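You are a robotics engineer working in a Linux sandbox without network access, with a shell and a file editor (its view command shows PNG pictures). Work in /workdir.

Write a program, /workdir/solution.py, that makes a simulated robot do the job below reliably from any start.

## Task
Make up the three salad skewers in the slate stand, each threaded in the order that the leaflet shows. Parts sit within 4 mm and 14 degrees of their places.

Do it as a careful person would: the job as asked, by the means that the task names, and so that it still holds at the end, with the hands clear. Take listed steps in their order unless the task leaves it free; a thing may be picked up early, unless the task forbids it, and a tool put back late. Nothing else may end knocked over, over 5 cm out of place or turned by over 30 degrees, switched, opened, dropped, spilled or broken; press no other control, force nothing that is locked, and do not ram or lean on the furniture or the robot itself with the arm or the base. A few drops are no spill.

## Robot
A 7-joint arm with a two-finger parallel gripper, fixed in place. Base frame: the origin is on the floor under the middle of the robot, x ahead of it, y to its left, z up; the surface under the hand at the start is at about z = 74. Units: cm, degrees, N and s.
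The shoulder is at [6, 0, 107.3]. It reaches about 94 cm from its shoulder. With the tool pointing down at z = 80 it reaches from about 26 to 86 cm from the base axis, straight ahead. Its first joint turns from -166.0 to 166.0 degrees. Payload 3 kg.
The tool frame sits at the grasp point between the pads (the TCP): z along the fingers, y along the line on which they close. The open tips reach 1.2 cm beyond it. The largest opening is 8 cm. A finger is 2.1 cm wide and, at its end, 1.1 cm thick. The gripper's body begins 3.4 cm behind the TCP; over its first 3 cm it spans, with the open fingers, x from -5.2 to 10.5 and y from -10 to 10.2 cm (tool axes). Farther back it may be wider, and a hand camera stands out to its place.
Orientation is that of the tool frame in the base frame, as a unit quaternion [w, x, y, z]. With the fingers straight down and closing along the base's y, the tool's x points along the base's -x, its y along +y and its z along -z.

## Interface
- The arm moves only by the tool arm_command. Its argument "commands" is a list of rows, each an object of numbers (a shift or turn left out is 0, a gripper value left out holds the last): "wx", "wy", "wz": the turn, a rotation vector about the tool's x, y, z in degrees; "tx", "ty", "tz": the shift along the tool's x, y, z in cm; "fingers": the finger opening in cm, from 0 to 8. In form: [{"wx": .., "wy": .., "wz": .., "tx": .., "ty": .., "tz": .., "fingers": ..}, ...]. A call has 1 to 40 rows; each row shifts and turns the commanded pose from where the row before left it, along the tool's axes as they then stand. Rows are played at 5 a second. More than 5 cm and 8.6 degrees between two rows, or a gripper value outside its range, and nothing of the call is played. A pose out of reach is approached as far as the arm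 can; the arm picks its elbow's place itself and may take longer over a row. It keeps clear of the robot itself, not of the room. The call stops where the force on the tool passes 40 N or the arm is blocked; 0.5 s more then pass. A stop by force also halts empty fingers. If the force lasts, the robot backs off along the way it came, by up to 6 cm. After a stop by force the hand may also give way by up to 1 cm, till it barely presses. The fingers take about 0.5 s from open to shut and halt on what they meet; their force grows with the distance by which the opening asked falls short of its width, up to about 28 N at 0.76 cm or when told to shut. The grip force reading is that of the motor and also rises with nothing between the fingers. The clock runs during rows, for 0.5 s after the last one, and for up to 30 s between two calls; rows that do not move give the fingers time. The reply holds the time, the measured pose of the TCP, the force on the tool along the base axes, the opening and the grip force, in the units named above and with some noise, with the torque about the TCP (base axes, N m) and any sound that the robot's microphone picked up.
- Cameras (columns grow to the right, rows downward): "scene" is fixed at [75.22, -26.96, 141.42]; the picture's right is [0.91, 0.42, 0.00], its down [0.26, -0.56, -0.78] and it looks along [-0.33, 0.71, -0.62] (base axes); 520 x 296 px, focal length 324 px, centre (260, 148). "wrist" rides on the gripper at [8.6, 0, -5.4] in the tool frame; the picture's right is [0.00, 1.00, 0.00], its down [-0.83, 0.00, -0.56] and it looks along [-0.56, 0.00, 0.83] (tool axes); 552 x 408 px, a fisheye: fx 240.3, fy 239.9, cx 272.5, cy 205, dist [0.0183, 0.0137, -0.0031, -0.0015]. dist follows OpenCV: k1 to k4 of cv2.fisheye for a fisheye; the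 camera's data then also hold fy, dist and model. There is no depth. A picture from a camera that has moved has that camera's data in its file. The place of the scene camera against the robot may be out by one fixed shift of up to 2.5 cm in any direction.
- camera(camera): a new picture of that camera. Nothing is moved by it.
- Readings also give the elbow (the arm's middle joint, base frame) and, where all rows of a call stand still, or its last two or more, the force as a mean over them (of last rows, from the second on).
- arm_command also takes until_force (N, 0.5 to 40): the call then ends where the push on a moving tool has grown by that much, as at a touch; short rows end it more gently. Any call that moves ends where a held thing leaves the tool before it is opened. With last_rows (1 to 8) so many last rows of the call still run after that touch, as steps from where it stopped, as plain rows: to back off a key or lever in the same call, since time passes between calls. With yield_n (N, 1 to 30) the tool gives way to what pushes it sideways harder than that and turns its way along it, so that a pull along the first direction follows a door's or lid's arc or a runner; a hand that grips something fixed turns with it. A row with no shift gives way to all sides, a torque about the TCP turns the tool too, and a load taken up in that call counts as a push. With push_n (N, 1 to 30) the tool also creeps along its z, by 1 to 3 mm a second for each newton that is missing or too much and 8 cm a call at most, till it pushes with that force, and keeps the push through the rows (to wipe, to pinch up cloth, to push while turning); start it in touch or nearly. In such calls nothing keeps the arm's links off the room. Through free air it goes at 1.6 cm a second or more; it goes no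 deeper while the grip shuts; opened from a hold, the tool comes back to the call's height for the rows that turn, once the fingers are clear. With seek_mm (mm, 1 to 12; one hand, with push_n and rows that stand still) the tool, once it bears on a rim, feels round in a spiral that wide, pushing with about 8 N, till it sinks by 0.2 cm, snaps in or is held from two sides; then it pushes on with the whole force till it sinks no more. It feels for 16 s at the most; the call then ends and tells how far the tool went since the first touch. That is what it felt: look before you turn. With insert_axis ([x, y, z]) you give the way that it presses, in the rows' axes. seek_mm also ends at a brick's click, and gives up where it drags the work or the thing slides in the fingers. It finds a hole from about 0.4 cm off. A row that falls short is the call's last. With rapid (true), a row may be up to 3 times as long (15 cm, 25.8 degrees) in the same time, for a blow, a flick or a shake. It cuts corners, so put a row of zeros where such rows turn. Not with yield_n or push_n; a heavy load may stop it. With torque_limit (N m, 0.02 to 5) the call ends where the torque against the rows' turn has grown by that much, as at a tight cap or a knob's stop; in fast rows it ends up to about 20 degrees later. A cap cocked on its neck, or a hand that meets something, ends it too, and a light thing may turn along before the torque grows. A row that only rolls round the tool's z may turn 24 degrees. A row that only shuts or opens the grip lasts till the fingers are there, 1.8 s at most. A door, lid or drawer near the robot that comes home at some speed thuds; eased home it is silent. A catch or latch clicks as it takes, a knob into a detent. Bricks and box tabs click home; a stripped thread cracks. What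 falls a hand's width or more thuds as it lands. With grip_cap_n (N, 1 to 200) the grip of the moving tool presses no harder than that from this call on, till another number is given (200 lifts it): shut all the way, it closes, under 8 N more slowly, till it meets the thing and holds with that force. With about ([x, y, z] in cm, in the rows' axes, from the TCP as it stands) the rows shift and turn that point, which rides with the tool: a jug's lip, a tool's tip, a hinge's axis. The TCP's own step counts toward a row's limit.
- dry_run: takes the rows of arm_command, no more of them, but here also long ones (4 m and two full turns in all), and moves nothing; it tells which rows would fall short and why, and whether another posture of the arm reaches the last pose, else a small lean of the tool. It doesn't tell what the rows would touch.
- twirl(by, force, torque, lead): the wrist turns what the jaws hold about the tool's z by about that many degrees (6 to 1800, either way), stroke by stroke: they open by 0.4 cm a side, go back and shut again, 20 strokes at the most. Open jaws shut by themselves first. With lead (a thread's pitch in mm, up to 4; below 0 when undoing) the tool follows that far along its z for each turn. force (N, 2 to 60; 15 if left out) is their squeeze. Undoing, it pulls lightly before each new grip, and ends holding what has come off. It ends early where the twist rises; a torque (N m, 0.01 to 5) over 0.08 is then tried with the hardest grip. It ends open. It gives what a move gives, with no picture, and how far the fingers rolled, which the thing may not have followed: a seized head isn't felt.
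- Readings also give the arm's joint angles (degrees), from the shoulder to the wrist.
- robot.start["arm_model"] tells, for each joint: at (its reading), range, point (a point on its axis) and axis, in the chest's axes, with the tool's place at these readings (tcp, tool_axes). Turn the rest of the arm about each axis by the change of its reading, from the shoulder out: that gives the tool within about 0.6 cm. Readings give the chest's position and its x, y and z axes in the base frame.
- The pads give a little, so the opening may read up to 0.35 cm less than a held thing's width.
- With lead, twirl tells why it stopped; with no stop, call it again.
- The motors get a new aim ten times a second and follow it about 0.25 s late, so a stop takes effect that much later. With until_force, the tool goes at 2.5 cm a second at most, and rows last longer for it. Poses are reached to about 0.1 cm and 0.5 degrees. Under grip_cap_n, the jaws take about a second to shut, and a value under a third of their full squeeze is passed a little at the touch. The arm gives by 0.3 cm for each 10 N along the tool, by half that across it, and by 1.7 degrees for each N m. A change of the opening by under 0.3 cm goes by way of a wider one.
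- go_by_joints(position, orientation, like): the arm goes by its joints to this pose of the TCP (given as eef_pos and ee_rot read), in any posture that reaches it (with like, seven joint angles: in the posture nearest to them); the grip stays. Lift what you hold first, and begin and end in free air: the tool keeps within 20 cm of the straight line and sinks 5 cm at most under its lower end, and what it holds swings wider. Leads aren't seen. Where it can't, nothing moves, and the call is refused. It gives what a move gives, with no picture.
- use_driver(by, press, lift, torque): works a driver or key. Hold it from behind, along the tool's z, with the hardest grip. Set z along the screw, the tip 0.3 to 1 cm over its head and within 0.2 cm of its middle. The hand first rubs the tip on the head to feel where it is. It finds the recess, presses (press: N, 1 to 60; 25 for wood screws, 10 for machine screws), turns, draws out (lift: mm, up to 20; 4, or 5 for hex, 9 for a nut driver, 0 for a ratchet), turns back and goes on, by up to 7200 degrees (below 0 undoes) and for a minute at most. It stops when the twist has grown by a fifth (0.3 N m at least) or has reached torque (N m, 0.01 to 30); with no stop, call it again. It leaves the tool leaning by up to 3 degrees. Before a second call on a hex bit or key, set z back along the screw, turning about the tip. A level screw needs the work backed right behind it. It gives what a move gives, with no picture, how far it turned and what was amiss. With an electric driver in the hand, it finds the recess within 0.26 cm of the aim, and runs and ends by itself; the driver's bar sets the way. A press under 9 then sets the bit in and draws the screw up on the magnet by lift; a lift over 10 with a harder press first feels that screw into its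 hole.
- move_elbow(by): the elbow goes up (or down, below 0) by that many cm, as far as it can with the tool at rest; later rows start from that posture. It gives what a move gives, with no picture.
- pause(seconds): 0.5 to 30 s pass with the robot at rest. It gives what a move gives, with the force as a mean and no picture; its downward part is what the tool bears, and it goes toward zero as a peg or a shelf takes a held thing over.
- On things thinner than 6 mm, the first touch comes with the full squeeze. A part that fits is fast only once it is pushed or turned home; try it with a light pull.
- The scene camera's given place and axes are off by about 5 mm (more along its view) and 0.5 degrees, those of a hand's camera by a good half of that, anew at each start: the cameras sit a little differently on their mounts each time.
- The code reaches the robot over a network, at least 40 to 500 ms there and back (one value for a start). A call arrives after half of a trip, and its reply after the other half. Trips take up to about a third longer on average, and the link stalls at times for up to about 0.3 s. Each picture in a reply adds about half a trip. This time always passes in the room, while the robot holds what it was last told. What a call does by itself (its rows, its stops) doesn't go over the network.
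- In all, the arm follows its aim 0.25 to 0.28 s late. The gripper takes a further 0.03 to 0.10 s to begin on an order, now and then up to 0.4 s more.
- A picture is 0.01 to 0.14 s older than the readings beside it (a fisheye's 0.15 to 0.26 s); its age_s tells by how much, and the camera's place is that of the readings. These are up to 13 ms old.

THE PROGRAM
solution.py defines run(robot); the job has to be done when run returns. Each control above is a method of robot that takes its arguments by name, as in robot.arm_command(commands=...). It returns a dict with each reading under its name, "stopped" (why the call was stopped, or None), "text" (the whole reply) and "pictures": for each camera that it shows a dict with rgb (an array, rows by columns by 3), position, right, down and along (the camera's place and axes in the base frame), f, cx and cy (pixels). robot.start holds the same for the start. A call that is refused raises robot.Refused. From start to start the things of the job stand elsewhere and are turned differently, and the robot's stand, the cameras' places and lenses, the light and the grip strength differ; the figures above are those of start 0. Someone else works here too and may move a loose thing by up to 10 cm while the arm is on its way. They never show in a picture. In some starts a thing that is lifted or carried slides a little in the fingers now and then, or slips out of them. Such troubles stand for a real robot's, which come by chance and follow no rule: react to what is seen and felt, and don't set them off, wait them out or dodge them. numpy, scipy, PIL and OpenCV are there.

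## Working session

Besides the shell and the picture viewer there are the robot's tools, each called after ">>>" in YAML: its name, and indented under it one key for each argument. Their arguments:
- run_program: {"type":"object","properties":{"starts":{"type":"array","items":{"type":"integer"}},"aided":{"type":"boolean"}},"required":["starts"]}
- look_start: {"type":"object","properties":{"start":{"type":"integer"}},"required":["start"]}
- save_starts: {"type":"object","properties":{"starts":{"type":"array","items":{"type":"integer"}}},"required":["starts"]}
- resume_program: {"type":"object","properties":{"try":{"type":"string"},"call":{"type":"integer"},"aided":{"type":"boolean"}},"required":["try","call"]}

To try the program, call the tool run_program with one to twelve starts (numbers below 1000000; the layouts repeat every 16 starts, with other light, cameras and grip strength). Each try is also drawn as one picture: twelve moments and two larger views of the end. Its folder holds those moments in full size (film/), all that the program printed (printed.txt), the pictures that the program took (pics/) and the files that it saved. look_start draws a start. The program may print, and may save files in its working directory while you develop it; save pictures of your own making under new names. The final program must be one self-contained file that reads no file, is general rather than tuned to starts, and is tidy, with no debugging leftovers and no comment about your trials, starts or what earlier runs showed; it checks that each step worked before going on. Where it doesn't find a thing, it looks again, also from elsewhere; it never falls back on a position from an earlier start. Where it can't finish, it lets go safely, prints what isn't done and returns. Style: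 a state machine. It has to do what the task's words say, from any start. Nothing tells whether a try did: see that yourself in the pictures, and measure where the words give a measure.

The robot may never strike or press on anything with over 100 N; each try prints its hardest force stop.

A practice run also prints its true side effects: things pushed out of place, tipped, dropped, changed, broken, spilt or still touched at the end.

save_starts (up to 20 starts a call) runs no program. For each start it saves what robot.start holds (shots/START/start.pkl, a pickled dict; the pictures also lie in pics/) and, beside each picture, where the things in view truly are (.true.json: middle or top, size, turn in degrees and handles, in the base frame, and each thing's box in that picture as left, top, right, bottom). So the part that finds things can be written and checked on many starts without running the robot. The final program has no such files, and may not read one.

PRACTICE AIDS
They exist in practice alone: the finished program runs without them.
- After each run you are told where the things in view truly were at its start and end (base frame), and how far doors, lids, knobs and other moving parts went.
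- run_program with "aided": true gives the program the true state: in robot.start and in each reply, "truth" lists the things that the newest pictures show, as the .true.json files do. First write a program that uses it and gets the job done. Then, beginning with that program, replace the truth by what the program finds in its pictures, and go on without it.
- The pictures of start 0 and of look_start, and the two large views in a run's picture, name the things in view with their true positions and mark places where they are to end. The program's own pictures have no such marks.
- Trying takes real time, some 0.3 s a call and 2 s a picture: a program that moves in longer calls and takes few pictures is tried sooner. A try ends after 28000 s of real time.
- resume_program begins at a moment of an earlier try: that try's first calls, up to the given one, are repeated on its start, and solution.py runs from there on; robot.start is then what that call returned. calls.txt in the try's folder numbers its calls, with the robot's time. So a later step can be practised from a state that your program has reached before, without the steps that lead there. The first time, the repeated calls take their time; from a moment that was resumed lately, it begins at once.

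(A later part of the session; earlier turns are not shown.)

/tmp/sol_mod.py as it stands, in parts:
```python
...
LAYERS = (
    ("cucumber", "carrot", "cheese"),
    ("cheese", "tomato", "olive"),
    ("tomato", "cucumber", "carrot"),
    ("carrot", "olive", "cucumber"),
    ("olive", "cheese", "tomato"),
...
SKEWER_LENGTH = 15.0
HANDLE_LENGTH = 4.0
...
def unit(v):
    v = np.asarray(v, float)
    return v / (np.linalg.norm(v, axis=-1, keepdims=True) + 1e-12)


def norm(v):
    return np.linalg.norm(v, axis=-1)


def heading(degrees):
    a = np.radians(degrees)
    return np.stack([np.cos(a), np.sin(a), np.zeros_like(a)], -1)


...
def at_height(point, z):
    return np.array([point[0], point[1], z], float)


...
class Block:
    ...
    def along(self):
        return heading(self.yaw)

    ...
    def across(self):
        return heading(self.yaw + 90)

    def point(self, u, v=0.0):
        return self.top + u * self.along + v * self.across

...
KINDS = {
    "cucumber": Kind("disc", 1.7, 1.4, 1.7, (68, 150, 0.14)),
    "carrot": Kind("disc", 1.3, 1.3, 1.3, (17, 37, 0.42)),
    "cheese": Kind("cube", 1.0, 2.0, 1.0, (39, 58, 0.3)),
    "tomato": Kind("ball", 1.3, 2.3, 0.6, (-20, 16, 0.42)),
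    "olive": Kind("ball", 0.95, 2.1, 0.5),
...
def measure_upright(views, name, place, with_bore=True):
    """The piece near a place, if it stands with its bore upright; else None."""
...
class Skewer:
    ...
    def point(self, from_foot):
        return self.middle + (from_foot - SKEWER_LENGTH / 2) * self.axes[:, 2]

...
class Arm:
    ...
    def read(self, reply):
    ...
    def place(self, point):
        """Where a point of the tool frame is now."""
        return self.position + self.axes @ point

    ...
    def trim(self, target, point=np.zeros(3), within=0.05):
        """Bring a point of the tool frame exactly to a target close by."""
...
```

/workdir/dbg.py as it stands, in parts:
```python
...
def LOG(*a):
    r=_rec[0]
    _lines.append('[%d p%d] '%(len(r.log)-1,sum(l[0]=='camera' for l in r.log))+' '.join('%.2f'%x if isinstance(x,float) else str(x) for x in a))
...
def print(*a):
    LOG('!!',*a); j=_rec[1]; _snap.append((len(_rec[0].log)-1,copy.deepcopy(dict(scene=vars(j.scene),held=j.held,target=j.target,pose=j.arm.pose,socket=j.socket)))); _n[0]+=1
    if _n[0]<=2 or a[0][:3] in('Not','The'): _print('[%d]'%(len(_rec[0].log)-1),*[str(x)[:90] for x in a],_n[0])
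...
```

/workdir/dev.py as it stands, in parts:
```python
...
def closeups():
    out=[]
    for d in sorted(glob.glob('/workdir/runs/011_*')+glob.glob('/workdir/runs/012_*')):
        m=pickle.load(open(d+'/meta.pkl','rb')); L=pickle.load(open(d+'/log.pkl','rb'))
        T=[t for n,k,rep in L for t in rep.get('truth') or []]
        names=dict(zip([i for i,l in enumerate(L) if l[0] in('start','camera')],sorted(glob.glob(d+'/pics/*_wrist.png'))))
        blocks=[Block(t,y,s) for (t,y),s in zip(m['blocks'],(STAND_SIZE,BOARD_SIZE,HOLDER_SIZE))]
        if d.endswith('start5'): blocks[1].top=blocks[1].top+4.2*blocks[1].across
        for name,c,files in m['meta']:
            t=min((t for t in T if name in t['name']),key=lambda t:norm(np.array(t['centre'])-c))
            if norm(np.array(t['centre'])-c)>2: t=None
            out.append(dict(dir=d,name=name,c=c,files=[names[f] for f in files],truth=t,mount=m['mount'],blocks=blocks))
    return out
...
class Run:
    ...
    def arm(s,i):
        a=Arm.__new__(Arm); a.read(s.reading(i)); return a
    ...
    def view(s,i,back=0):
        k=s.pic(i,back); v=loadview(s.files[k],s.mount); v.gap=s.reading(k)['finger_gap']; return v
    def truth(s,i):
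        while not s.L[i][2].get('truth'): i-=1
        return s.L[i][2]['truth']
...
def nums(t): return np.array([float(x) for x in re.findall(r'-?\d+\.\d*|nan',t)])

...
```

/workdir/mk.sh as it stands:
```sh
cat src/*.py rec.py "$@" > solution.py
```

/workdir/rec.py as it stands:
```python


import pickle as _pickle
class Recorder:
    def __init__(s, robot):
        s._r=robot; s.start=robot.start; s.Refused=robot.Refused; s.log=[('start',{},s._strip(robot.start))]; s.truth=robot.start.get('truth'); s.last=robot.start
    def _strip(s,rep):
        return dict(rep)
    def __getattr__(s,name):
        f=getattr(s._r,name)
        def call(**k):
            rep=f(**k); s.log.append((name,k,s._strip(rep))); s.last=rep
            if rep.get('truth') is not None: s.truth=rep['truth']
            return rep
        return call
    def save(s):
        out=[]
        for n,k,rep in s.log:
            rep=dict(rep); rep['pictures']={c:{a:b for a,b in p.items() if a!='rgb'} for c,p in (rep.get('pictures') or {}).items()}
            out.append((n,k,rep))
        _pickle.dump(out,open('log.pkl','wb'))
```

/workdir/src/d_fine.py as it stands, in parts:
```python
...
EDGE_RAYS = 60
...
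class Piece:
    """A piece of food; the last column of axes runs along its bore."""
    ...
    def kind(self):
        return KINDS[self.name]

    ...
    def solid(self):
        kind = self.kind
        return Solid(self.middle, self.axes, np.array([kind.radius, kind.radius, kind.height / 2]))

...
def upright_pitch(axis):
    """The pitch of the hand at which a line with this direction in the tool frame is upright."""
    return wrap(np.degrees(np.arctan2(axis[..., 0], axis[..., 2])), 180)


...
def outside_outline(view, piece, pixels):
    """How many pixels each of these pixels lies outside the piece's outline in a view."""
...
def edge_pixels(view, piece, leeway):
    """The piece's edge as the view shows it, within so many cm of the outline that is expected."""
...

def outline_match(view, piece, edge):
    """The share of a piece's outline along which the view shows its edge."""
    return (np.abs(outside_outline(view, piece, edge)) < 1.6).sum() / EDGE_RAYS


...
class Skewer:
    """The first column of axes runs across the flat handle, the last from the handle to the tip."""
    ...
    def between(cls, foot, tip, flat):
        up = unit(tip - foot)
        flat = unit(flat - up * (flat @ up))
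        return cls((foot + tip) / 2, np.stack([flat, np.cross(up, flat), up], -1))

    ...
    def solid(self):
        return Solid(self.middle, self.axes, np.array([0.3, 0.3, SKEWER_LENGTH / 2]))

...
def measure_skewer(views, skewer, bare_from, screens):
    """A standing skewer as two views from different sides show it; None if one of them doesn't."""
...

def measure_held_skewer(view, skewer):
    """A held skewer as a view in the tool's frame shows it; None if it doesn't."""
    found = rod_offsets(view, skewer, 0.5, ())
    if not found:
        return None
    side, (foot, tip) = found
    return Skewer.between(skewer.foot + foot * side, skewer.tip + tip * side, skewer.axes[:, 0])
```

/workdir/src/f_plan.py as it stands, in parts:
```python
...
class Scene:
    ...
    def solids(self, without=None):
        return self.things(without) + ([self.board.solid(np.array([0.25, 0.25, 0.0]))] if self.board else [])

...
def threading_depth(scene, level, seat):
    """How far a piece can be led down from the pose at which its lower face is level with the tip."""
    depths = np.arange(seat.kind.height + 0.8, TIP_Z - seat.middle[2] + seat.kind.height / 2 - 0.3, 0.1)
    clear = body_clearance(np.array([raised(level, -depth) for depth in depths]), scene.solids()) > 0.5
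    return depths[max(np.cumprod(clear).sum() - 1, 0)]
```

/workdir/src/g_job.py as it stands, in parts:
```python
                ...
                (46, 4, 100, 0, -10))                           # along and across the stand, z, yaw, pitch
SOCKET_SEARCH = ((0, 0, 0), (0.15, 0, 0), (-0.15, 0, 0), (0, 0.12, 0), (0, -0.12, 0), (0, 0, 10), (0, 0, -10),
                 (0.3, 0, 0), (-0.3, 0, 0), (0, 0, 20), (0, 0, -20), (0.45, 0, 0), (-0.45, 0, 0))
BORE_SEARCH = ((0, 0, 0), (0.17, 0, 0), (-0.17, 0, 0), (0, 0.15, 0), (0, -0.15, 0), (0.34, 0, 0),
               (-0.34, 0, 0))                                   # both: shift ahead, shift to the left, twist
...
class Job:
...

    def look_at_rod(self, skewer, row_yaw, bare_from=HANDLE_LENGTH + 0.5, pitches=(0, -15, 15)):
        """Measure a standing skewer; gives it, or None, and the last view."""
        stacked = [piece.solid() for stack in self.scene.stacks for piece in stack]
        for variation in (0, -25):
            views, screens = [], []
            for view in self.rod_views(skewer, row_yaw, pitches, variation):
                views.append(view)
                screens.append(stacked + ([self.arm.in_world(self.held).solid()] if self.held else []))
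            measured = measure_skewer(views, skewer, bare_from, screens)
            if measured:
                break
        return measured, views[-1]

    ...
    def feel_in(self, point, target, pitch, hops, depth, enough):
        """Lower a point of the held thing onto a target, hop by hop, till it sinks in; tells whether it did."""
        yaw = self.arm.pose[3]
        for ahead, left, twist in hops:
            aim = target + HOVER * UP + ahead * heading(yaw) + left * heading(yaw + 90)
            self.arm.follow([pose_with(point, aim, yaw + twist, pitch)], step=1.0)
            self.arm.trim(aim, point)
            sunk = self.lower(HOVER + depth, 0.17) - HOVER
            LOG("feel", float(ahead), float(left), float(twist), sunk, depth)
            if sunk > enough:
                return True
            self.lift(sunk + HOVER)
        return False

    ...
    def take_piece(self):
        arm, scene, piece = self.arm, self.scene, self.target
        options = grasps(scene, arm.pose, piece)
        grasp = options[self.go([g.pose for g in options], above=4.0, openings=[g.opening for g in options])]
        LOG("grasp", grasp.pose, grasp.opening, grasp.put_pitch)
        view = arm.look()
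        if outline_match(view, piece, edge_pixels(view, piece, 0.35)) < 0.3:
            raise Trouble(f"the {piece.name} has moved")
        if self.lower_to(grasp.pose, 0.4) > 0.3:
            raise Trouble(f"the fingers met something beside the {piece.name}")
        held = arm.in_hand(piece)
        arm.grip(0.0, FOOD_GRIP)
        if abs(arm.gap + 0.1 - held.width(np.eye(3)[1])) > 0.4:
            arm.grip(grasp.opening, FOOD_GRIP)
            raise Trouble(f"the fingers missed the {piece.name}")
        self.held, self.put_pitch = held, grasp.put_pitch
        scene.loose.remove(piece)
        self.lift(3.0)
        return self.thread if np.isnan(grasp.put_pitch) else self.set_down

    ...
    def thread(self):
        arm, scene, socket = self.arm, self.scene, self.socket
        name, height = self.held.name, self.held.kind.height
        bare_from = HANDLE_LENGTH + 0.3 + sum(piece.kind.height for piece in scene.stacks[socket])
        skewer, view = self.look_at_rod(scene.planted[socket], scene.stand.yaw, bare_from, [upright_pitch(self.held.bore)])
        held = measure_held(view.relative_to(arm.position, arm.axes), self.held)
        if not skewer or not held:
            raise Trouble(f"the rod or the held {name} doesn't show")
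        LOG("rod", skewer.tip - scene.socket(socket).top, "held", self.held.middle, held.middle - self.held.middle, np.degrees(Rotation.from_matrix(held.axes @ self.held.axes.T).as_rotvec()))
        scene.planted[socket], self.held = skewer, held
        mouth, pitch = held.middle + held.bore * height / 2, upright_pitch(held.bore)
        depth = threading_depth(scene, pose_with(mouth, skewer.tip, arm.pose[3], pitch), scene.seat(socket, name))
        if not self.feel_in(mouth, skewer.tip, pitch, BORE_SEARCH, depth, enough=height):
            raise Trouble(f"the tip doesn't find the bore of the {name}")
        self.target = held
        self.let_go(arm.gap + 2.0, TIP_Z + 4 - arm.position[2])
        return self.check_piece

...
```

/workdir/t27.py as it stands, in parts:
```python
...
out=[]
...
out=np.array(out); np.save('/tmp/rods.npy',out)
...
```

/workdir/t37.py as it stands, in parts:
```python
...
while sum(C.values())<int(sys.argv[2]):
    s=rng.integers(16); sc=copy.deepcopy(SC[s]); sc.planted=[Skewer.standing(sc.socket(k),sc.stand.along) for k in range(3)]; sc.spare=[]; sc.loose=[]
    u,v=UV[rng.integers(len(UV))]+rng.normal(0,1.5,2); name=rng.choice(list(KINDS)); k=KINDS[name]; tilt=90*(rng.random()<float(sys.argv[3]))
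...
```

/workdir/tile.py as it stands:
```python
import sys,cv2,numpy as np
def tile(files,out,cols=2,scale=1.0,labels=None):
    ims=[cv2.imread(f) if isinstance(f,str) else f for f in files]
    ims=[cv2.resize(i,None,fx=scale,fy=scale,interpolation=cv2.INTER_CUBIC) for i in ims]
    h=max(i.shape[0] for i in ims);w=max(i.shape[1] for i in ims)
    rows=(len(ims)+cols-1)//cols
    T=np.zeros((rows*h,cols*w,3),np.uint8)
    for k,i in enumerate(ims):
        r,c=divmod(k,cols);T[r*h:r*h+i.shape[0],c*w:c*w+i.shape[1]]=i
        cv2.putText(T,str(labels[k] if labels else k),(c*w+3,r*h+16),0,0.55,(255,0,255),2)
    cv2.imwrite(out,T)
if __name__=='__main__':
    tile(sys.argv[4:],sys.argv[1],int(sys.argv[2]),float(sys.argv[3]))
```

```bash
cd /workdir && cat > t46.py <<'E'
from dev import *
for d in sorted(glob.glob('runs/01[5679]_*')):
    R=Run(d); out=[]
    for n,(i,l) in enumerate(R.lines):
        if l.startswith('skewer'):
            v=nums(l); hops=[]
            for j,m in R.lines[n+1:]:
                if not m.startswith(('feel','plant')): break
                hops.append(nums(m))
            out.append('foot %.2f tip %.2f hops %d %s'%(v[4],v[7],len(hops),hops[-1][:3] if len(hops)>1 else ''))
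    print(d[5:].replace('_start',':'),' | '.join(out))
E
python t46.py
```

```text
015:17 foot 0.06 tip 0.15 hops 1  | foot 0.09 tip 0.12 hops 1  | foot 0.11 tip 0.12 hops 1 
015:19 foot -0.07 tip -0.21 hops 1  | foot -0.04 tip -0.22 hops 3 [-0.15  0.    2.37] | foot -0.06 tip -0.17 hops 1 
015:20 foot -0.00 tip 0.04 hops 1  | foot -0.08 tip 0.10 hops 1  | foot -0.02 tip 0.10 hops 1 
015:22 foot -0.14 tip -0.11 hops 1  | foot -0.01 tip -0.16 hops 1  | foot -0.04 tip -0.12 hops 1 
015:23 foot 0.01 tip 0.13 hops 1  | foot 0.09 tip 0.10 hops 1  | foot 0.04 tip 0.11 hops 7 [-0.3   0.    2.33]
015:24 foot 0.04 tip 0.15 hops 1  | foot -0.02 tip 0.25 hops 1  | foot 0.08 tip 0.08 hops 1 
015:25 foot -0.17 tip -0.04 hops 1  | foot 0.08 tip -0.18 hops 1  | foot -0.02 tip 0.15 hops 1 
015:26 foot 0.08 tip -0.18 hops 1  | foot -0.05 tip -0.07 hops 1  | foot -0.03 tip -0.09 hops 1 
015:27 foot 0.02 tip -0.03 hops 1  | foot 0.07 tip -0.00 hops 1  | foot -0.12 tip 0.04 hops 1 
015:28 foot -0.02 tip 0.10 hops 1  | foot 0.12 tip 0.05 hops 1  | foot 0.02 tip 0.10 hops 1 
015:29 foot -0.02 tip -0.02 hops 2 [0.15 0.   2.27] | foot -0.09 tip -0.13 hops 13 [-0.6  0.  -0.3]
015:31 foot -0.03 tip -0.13 hops 1  | foot -0.10 tip -0.12 hops 1  | foot -0.15 tip 0.02 hops 2 [0.15 0.   2.38]Traceback (most recent call last):
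  File "/workdir/t46.py", line 3, in <module>
    R=Run(d); out=[]
  File "/workdir/dev.py", line 44, in __init__
    s.d=d; s.L=pickle.load(open(d+'/log.pkl','rb')); m=pickle.load(open(d+'/meta.pkl','rb')); s.mount=m['mount']
                           ~~~~^^^^^^^^^^^^^^^^^^^
FileNotFoundError: [Errno 2] No such file or directory: 'runs/016_start23/log.pkl'
```

View /workdir/v/o.png

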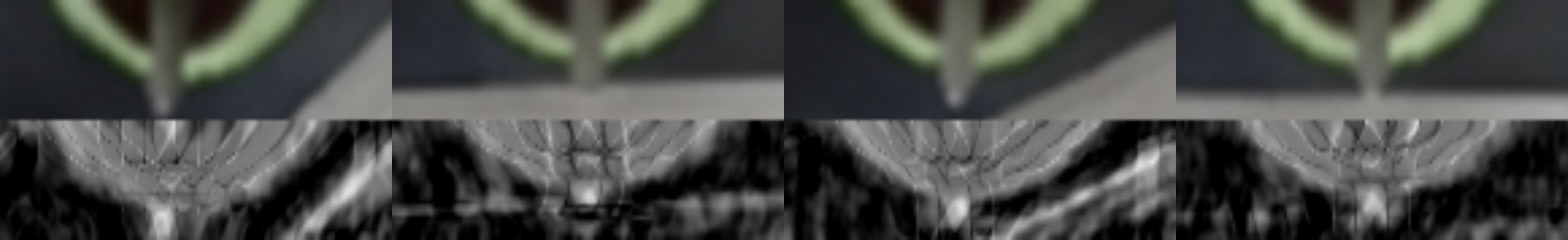

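```bash
cd /workdir && sed -i 's/01\[5679\]/019/' t46.py && python t46.py; cat > t47.py <<'E'
from dev import *
S.LOG=lambda *a:None
rows=[]
for d in sorted(glob.glob('runs/019_*')):
    R=Run(d); stacks=[[],[],[]]; k=0
    for n,(i,l) in enumerate(R.lines):
        if l.startswith('rod'):
            sock=k%3; lay=k//3; k+=1; v=nums(l); top=R.stand.point((sock-1)*8); tip=top+v[:3]; hops=[]
            for j,m in R.lines[n+1:]:
                if not m.startswith('feel'): break
                hops.append(nums(m))
            if hops[-1][3]<1.2: k-=1; print('failed',d,i); continue
            row=[lay,len(hops)]
            if lay>=2:
                names=[L[sock] for L in LAYERS[:lay]]; h=4+sum(KINDS[x].height for x in names)-KINDS[names[-1]].height/2
                views=[R.view(i,1),R.view(i,0)]
                p=measure_upright(views,names[-1],at_height(top,75+h),with_bore=False)
                t=[t for t in R.truth(i) if names[-1] in t['name'] and norm(np.array(t['centre'])-at_height(top,75+h))<1]
                if p is None: print('none',d,i,names[-1]); continue
                est=(p.middle-top)[:2]*15/h; e=est-v[:2]
                row+=[e@R.stand.along[:2],e@R.stand.across[:2],(v[:2]@R.stand.across[:2])]
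                if len(hops)>1 or norm(e)>.22: print(d[9:],i,lay,names[-1],'top-rod',np.array(row[2:]),'hops',len(hops),hops[-1][:2])
            else: row+=[0,0,0]
            rows.append(row)
rows=np.array(rows)
for lay in range(5):
    r=rows[rows[:,0]==lay]; print(lay,len(r),'hops>1',(r[:,1]>1).sum(),'mean',r[:,2:].mean(0),'sd',r[:,2:].std(0))
E
python t47.py
```

```text
019:32 foot -0.05 tip -0.18 hops 1  | foot -0.14 tip -0.01 hops 9 [-0.3  0.   0. ] | foot -0.17 tip -0.08 hops 2 [0.15 0.   0.  ]
019:33 foot -0.16 tip 0.00 hops 2 [0.15 0.   0.  ] | foot -0.08 tip -0.09 hops 1  | foot 0.00 tip -0.20 hops 1 
019:34 foot 0.15 tip 0.01 hops 1  | foot 0.04 tip -0.08 hops 1  | foot -0.03 tip 0.06 hops 1 
019:35 foot 0.19 tip 0.13 hops 3 [-0.15  0.    0.  ] | foot 0.27 tip 0.18 hops 4 [0.   0.12 0.  ] | foot 0.12 tip 0.19 hops 1 
019:36 foot 0.28 tip 0.00 hops 2 [0.15 0.   0.  ] | foot -0.06 tip 0.26 hops 5 [ 0.   -0.12  0.  ] | foot -0.00 tip 0.09 hops 1 
019:37 foot -0.14 tip 0.04 hops 1  | foot 0.02 tip -0.16 hops 1  | foot -0.18 tip -0.10 hops 1 
019:39 foot -0.09 tip -0.06 hops 1  | foot -0.07 tip -0.06 hops 1  | foot -0.21 tip -0.09 hops 1 
019:42 foot -0.03 tip -0.23 hops 1  | foot 0.06 tip -0.17 hops 2 [0.15 0.   0.  ] | foot 0.06 tip -0.20 hops 2 [0.15 0.   0.  ]
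019:43 foot -0.12 tip 0.22 hops 13 [-0.45  0.    0.  ] | foot -0.01 tip 0.15 hops 5 [ 0.   -0.12  0.  ] | foot -0.01 tip 0.30 hops 3 [-0.15  0.    0.  ] | foot -0.14 tip 0.38 hops 5 [ 0.   -0.12  0.  ]
019:45 foot -0.00 tip -0.08 hops 1  | foot -0.03 tip -0.03 hops 2 [0.15 0.   0.  ] | foot -0.13 tip -0.04 hops 2 [0.15 0.   0.  ]
019:46 foot 0.06 tip -0.03 hops 1  | foot 0.02 tip -0.06 hops 1  | foot -0.00 tip -0.04 hops 1 
019:47 foot 0.07 tip -0.03 hops 3 [-0.15  0.    0.  ] | foot 0.01 tip -0.01 hops 1  | foot -0.05 tip 0.04 hops 1 
none runs/019_start32 442 cheese
start32 472 2 tomato top-rod [-4.65 -0.77 -0.07] hops 1 [0. 0.]
none runs/019_start32 499 olive
start32 1811 3 cucumber top-rod [-0.78 -0.02  0.  ] hops 1 [0. 0.]
none runs/019_start32 1836 carrot
none runs/019_start32 1862 carrot
none runs/019_start32 1886 olive
none runs/019_start32 1915 cucumber
start33 354 2 tomato top-rod [-0.   -0.36 -0.01] hops 1 [0. 0.]
start33 430 3 cucumber top-rod [-0.14  0.29 -0.02] hops 1 [0. 0.]
start34 353 2 tomato top-rod [ 0.14 -0.45 -0.06] hops 1 [0. 0.]
start34 406 2 olive top-rod [ 0.22 -0.04 -0.01] hops 5 [ 0.   -0.15]
start34 524 3 carrot top-rod [ 0.07 -0.14  0.08] hops 2 [0.17 0.  ]
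start35 394 2 cheese top-rod [-0.   -0.15 -0.08] hops 2 [0.17 0.  ]
start35 424 2 tomato top-rod [ 0.15 -0.43 -0.04] hops 1 [0. 0.]
start35 449 2 olive top-rod [ 0.23 -0.09  0.08] hops 1 [0. 0.]
start35 499 3 cucumber top-rod [-0.12  0.19 -0.05] hops 1 [0. 0.]
start35 550 4 carrot top-rod [-0.12 -0.02 -0.02] hops 2 [0.17 0.  ]
start35 632 4 olive top-rod [-0.08  0.22 -0.06] hops 1 [0. 0.]
start36 439 2 olive top-rod [-0.1   0.25  0.  ] hops 1 [0. 0.]
start36 606 4 olive top-rod [-0.12 -0.03 -0.35] hops 2 [0.17 0.  ]
start37 396 2 cheese top-rod [-0.13 -0.12  0.01] hops 3 [-0.17  0.  ]
start37 519 3 cucumber top-rod [-0.08  0.21  0.02] hops 1 [0. 0.]
start42 408 2 tomato top-rod [ 0.22 -0.23 -0.1 ] hops 1 [0. 0.]
start42 489 3 cucumber top-rod [ 0.05  0.23 -0.05] hops 1 [0. 0.]
start43 506 2 tomato top-rod [-0.15 -0.08 -0.04] hops 2 [0.17 0.  ]
start43 582 3 cucumber top-rod [ 0.16  0.15 -0.03] hops 1 [0. 0.]
start43 608 3 carrot top-rod [ 0.14 -0.18 -0.03] hops 2 [0.17 0.  ]
start45 383 2 tomato top-rod [ 0.19 -0.31 -0.01] hops 1 [0. 0.]
start45 438 3 tomato top-rod [ 0.19 -0.19  0.1 ] hops 1 [0. 0.]
start45 463 3 cucumber top-rod [-0.14  0.17  0.01] hops 2 [0.17 0.  ]
start46 369 2 tomato top-rod [ 0.18 -0.26 -0.03] hops 1 [0. 0.]
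start46 511 3 cucumber top-rod [-0.1   0.06 -0.08] hops 2 [0.17 0.  ]
start46 594 4 olive top-rod [ 0.07 -0.01 -0.07] hops 2 [0.17 0.  ]
start47 496 2 tomato top-rod [ 0.24 -0.38  0.03] hops 2 [0.17 0.  ]
0 36 hops>1 7 mean [0. 0. 0.] sd [0. 0. 0.]
1 36 hops>1 5 mean [0. 0. 0.] sd [0. 0. 0.]
2 34 hops>1 5 mean [-0.1 -0.1  0. ] sd [0.8  0.2  0.05]
3 35 hops>1 4 mean [-0.03 -0.01 -0.01] sd [0.16 0.14 0.08]
4 33 hops>1 3 mean [-0.01  0.02 -0.02] sd [0.07 0.08 0.11]
```

```bash
cd /workdir && python - <<'E'
def sub(p,old,new):
    s=open(p).read(); assert s.count(old)==1,(p,old,s.count(old)); open(p,'w').write(s.replace(old,new))
d='src/d_fine.py'; g='src/g_job.py'; f='src/f_plan.py'
sub(d,'''def outline_match(view, piece, edge):
    """The share of a piece's outline along which the view shows its edge."""
    return (np.abs(outside_outline(view, piece, edge)) < 1.6).sum() / EDGE_RAYS''',
'''def outline_match(view, piece, edge, within=1.6):
    """The share of a piece's outline along which the view shows its edge, within so many pixels."""
    return (np.abs(outside_outline(view, piece, edge)) < within).sum() / EDGE_RAYS''')
sub(d,'''    side, (foot, tip) = found
    return Skewer.between(skewer.foot + foot * side, skewer.tip + tip * side, skewer.axes[:, 0])
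''','''    side, offsets = found
    return replace(skewer, middle=skewer.middle + offsets.mean() * side)
''')
sub(d,'''def measure_held_skewer(''','''def skewer_through(views, skewer, stack):
    """A skewer with little bare rod, from the place of its top piece; None if that doesn't tell."""
    top = len(stack) > 2 and measure_upright(views, stack[-1].name, stack[-1].middle, with_bore=False)
    if not top or norm(top.middle - stack[-1].middle) > 0.8:
        return None
    return Skewer.between(skewer.foot, skewer.foot + SKEWER_LENGTH * unit(top.middle - skewer.foot), skewer.axes[:, 0])


def measure_held_skewer(''')
sub(g,'''    def look_at_rod(self, skewer, row_yaw, bare_from=HANDLE_LENGTH + 0.5, pitches=(0, -15, 15)):
        """Measure a standing skewer; gives it, or None, and the last view."""
        stacked = [piece.solid() for stack in self.scene.stacks for piece in stack]
''','''    def look_at_rod(self, skewer, row_yaw, stack=(), pitches=(0, -15, 15)):
        """Measure a standing skewer with a stack of pieces on it; gives it, or None, and the last view."""
        bare_from = HANDLE_LENGTH + 0.4 + sum(piece.kind.height for piece in stack)
        stacked = [piece.solid() for pieces in self.scene.stacks for piece in pieces]
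''')
sub(g,'''            measured = measure_skewer(views, skewer, bare_from, screens)
''','''            measured = measure_skewer(views, skewer, bare_from, screens) or skewer_through(views, skewer, stack)
''')
sub(g,'''        bare_from = HANDLE_LENGTH + 0.3 + sum(piece.kind.height for piece in scene.stacks[socket])
        skewer, view = self.look_at_rod(scene.planted[socket], scene.stand.yaw, bare_from, [upright_pitch(self.held.bore)])
''','''        skewer, view = self.look_at_rod(scene.planted[socket], scene.stand.yaw, scene.stacks[socket],
                                        pitches=[upright_pitch(self.held.bore)])
''')
sub(g,'''edge_pixels(view, piece, 0.35)) < 0.3:''','''edge_pixels(view, piece, 0.35), within=5) < 0.4:''')
sub(g,'''SOCKET_SEARCH = ((0, 0, 0), (0.15, 0, 0), (-0.15, 0, 0), (0, 0.12, 0), (0, -0.12, 0), (0, 0, 10), (0, 0, -10),
                 (0.3, 0, 0), (-0.3, 0, 0), (0, 0, 20), (0, 0, -20), (0.45, 0, 0), (-0.45, 0, 0))
''','''SOCKET_SEARCH = ((0, 0, 0), (0.15, 0, 0), (-0.15, 0, 0), (0, 0.14, 0), (0, -0.14, 0), (0.15, 0.14, 0),
                 (0.15, -0.14, 0), (-0.15, 0.14, 0), (-0.15, -0.14, 0), (0.3, 0, 0), (-0.3, 0, 0), (0, 0, 10),
                 (0, 0, -10), (0, 0, 20), (0, 0, -20), (0.45, 0, 0), (-0.45, 0, 0))
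''')
sub(g,'''            if sunk > enough:
                return True
''','''            if sunk > enough:
                self.arm.trim(at_height(aim, self.arm.place(point)[2]), point, within=0.1)
                return True
''')
sub(f,"scene.solids()) > 0.5\n    return depths","scene.solids()) > 0.3\n    return depths")
E
cat > t48.py <<'E'
# hover check: scores for true and shifted places
from dev import *
S.LOG=lambda *a:None
rng=np.random.default_rng(0); rows=[]
for d in sorted(glob.glob('runs/019_*')):
    R=Run(d)
    for n,(i,l) in enumerate(R.lines):
        if l.startswith('piece') and nums(l)[3]<1 and R.lines[n+1][1].startswith('grasp') and 'cheese' not in l:
            name=l.split()[1]; v=R.view(R.lines[n+1][0]+1); c=nums(l)[:3]
            rows.append([outline_match(v,p,edge_pixels(v,p,.35),5) for p in (Piece(name,c+s*heading(rng.uniform(0,360))) for s in (0,.3,.6,1,2))])
print(len(rows)); print(np.percentile(rows,(0,2,10,50,90,100),axis=0))
E
python t48.py; (nohup python -u t38.py 3 150 > /tmp/t38a.txt 2>&1 &); sed -i 's/sc.socket(k),/sc.socket(k).top,/' t37.py; timeout 400 python -u t37.py 1 400 0
```

```text
147
[[0.   0.   0.   0.   0.  ]
 [0.   0.   0.   0.   0.  ]
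 [0.8  0.52 0.2  0.12 0.  ]
 [1.   0.8  0.35 0.22 0.05]
 [1.   1.   0.52 0.28 0.13]
 [1.   1.   0.77 0.53 0.25]]
Counter({'direct': 398, 'put': 2}) 355.7761290073395
```

```bash
cd /workdir && cat >> t48.py <<'E'
E
sed -i 's/^print(len(rows))/print(len(rows))/; s/for s in (0,.3,.6,1,2))\])/for s in (0,.3,.6,1,2))])\n            if rows[-1][0]<.6: print(d,i,l,rows[-1][0],R.lines[n+1],R.lines[n+2][1][:30])/' t48.py; python t48.py | cut -c1-230
```

```text
runs/019_start32 216 piece cucumber [71.98 48.22 74.7 ] 0.00 2 2.00 0.0 (218, 'grasp [ 71.78  48.11  75.57 210.   -15.  ] 4.60 nan') rod [-0.08  0.02 12.64] held [
runs/019_start32 250 piece carrot [50.77 14.82 74.65] 0.00 2 2.00 0.0 (253, 'grasp [50.84 14.82 75.45  0.   -5.  ] 3.80 nan') rod [-0.01 -0.04 12.64] held [
runs/019_start32 353 piece tomato [53.4  56.31 75.15] 0.00 2 2.00 0.0 (355, 'grasp [ 53.42  56.29  75.45 -45.    -5.  ] 3.78 nan') rod [ 0.02 -0.02 12.64] held [
runs/019_start32 405 piece olive [42.85 24.44 75.05] 0.00 4 4.00 0.0 (408, 'grasp [42.88 24.45 75.45 30.   -5.  ] 3.08 nan') rod [-0.03  0.04 12.64] held [
runs/019_start32 430 piece tomato [54.74 39.43 76.35] 0.00 2 2.00 0.0 (432, 'grasp [ 54.75  39.41  76.65 -45.    -5.  ] 3.80 nan') rod [ 0.01  0.01 12.64] held [
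runs/019_start32 460 piece cucumber [55.6  50.17 75.9 ] 0.00 2 2.00 0.0 (462, 'grasp [ 55.65  50.12  76.7  -45.    -5.  ] 4.59 nan') rod [-0.03 -0.07 12.64] held [
runs/019_start32 483 piece carrot [63.35 12.89 74.65] 0.00 2 2.00 0.0 (486, 'grasp [ 63.4   12.85  75.45 -45.    -5.  ] 3.80 nan') rod [-0.01 -0.02 12.64] held [
runs/019_start32 1771 piece carrot [63.6  27.95 75.85] 0.00 2 2.00 0.0 (1773, 'grasp [63.66 27.98 76.65 30.   -5.  ] 3.80 nan') rod [-0.03 -0.01 12.64] held [
runs/019_start32 1902 piece tomato [45.58 34.52 76.35] 0.00 2 2.00 0.5333333333333333 (1905, 'grasp [ 45.6   34.5   76.65 -45.    -5.  ] 3.80 nan') rod [-0.05  0.01 12.64] held [
runs/019_start35 345 piece olive [37.01 29.63 75.05] 0.00 2 2.00 0.5666666666666667 (347, 'grasp [ 37.01  29.63  75.35 210.     0.  ] 3.08 nan') rod [-0.02  0.05 12.65] held [
147
[[0.   0.   0.   0.   0.  ]
 [0.   0.   0.   0.   0.  ]
 [0.8  0.52 0.2  0.12 0.  ]
 [1.   0.8  0.35 0.22 0.05]
 [1.   1.   0.52 0.28 0.13]
 [1.   1.   0.77 0.53 0.25]]
```

```bash
cd /workdir && sed -i "s/sorted(glob.glob(d+'\/pics\/\*_wrist.png'))))$/sorted(glob.glob(d+'\/pics\/*_wrist.png'),key=lambda f:int(os.path.basename(f).split('_')[0]))))/" dev.py && grep -n "s.files=" dev.py && cat > inject.py <<'E'

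_plain=Recorder.__getattr__; _rng=np.random.default_rng(); _count=[0]; _at=sorted(_rng.choice(np.arange(2,60),2,replace=False))
def _injecting(s,name):
    call=_plain(s,name)
    if name!='arm_command': return call
    def wrapped(**k):
        job=_rec[1]; rows=k['commands']
        if isinstance(job.held,Piece) and list(k)==['commands'] and len(rows)>4 and job.arm.gap>1:
            _count[0]+=1
            if _count[0] in _at:
                j=int(_rng.integers(1,len(rows)-1)); rows=[dict(r) for r in rows[:j+1]]; rows[-1]['fingers']=job.arm.gap+0.8
                call(commands=rows+[{'tx':0.}]*3); rep=dict(call(commands=[{'fingers':0.}]+[{'tx':0.}]*5))
                LOG('INJECT',job.held.name,np.array(rep['eef_pos'])); rep['stopped']='injected slip'; return rep
        return call(**k)
    return wrapped
Recorder.__getattr__=_injecting
E
sh mk.sh dbg.py inject.py; python -c "import solution"; cat /tmp/t38a.txt
```

```text
47:        s.files=dict(zip(idx,sorted(glob.glob(d+'/pics/*_wrist.png'),key=lambda f:int(os.path.basename(f).split('_')[0]))))
```

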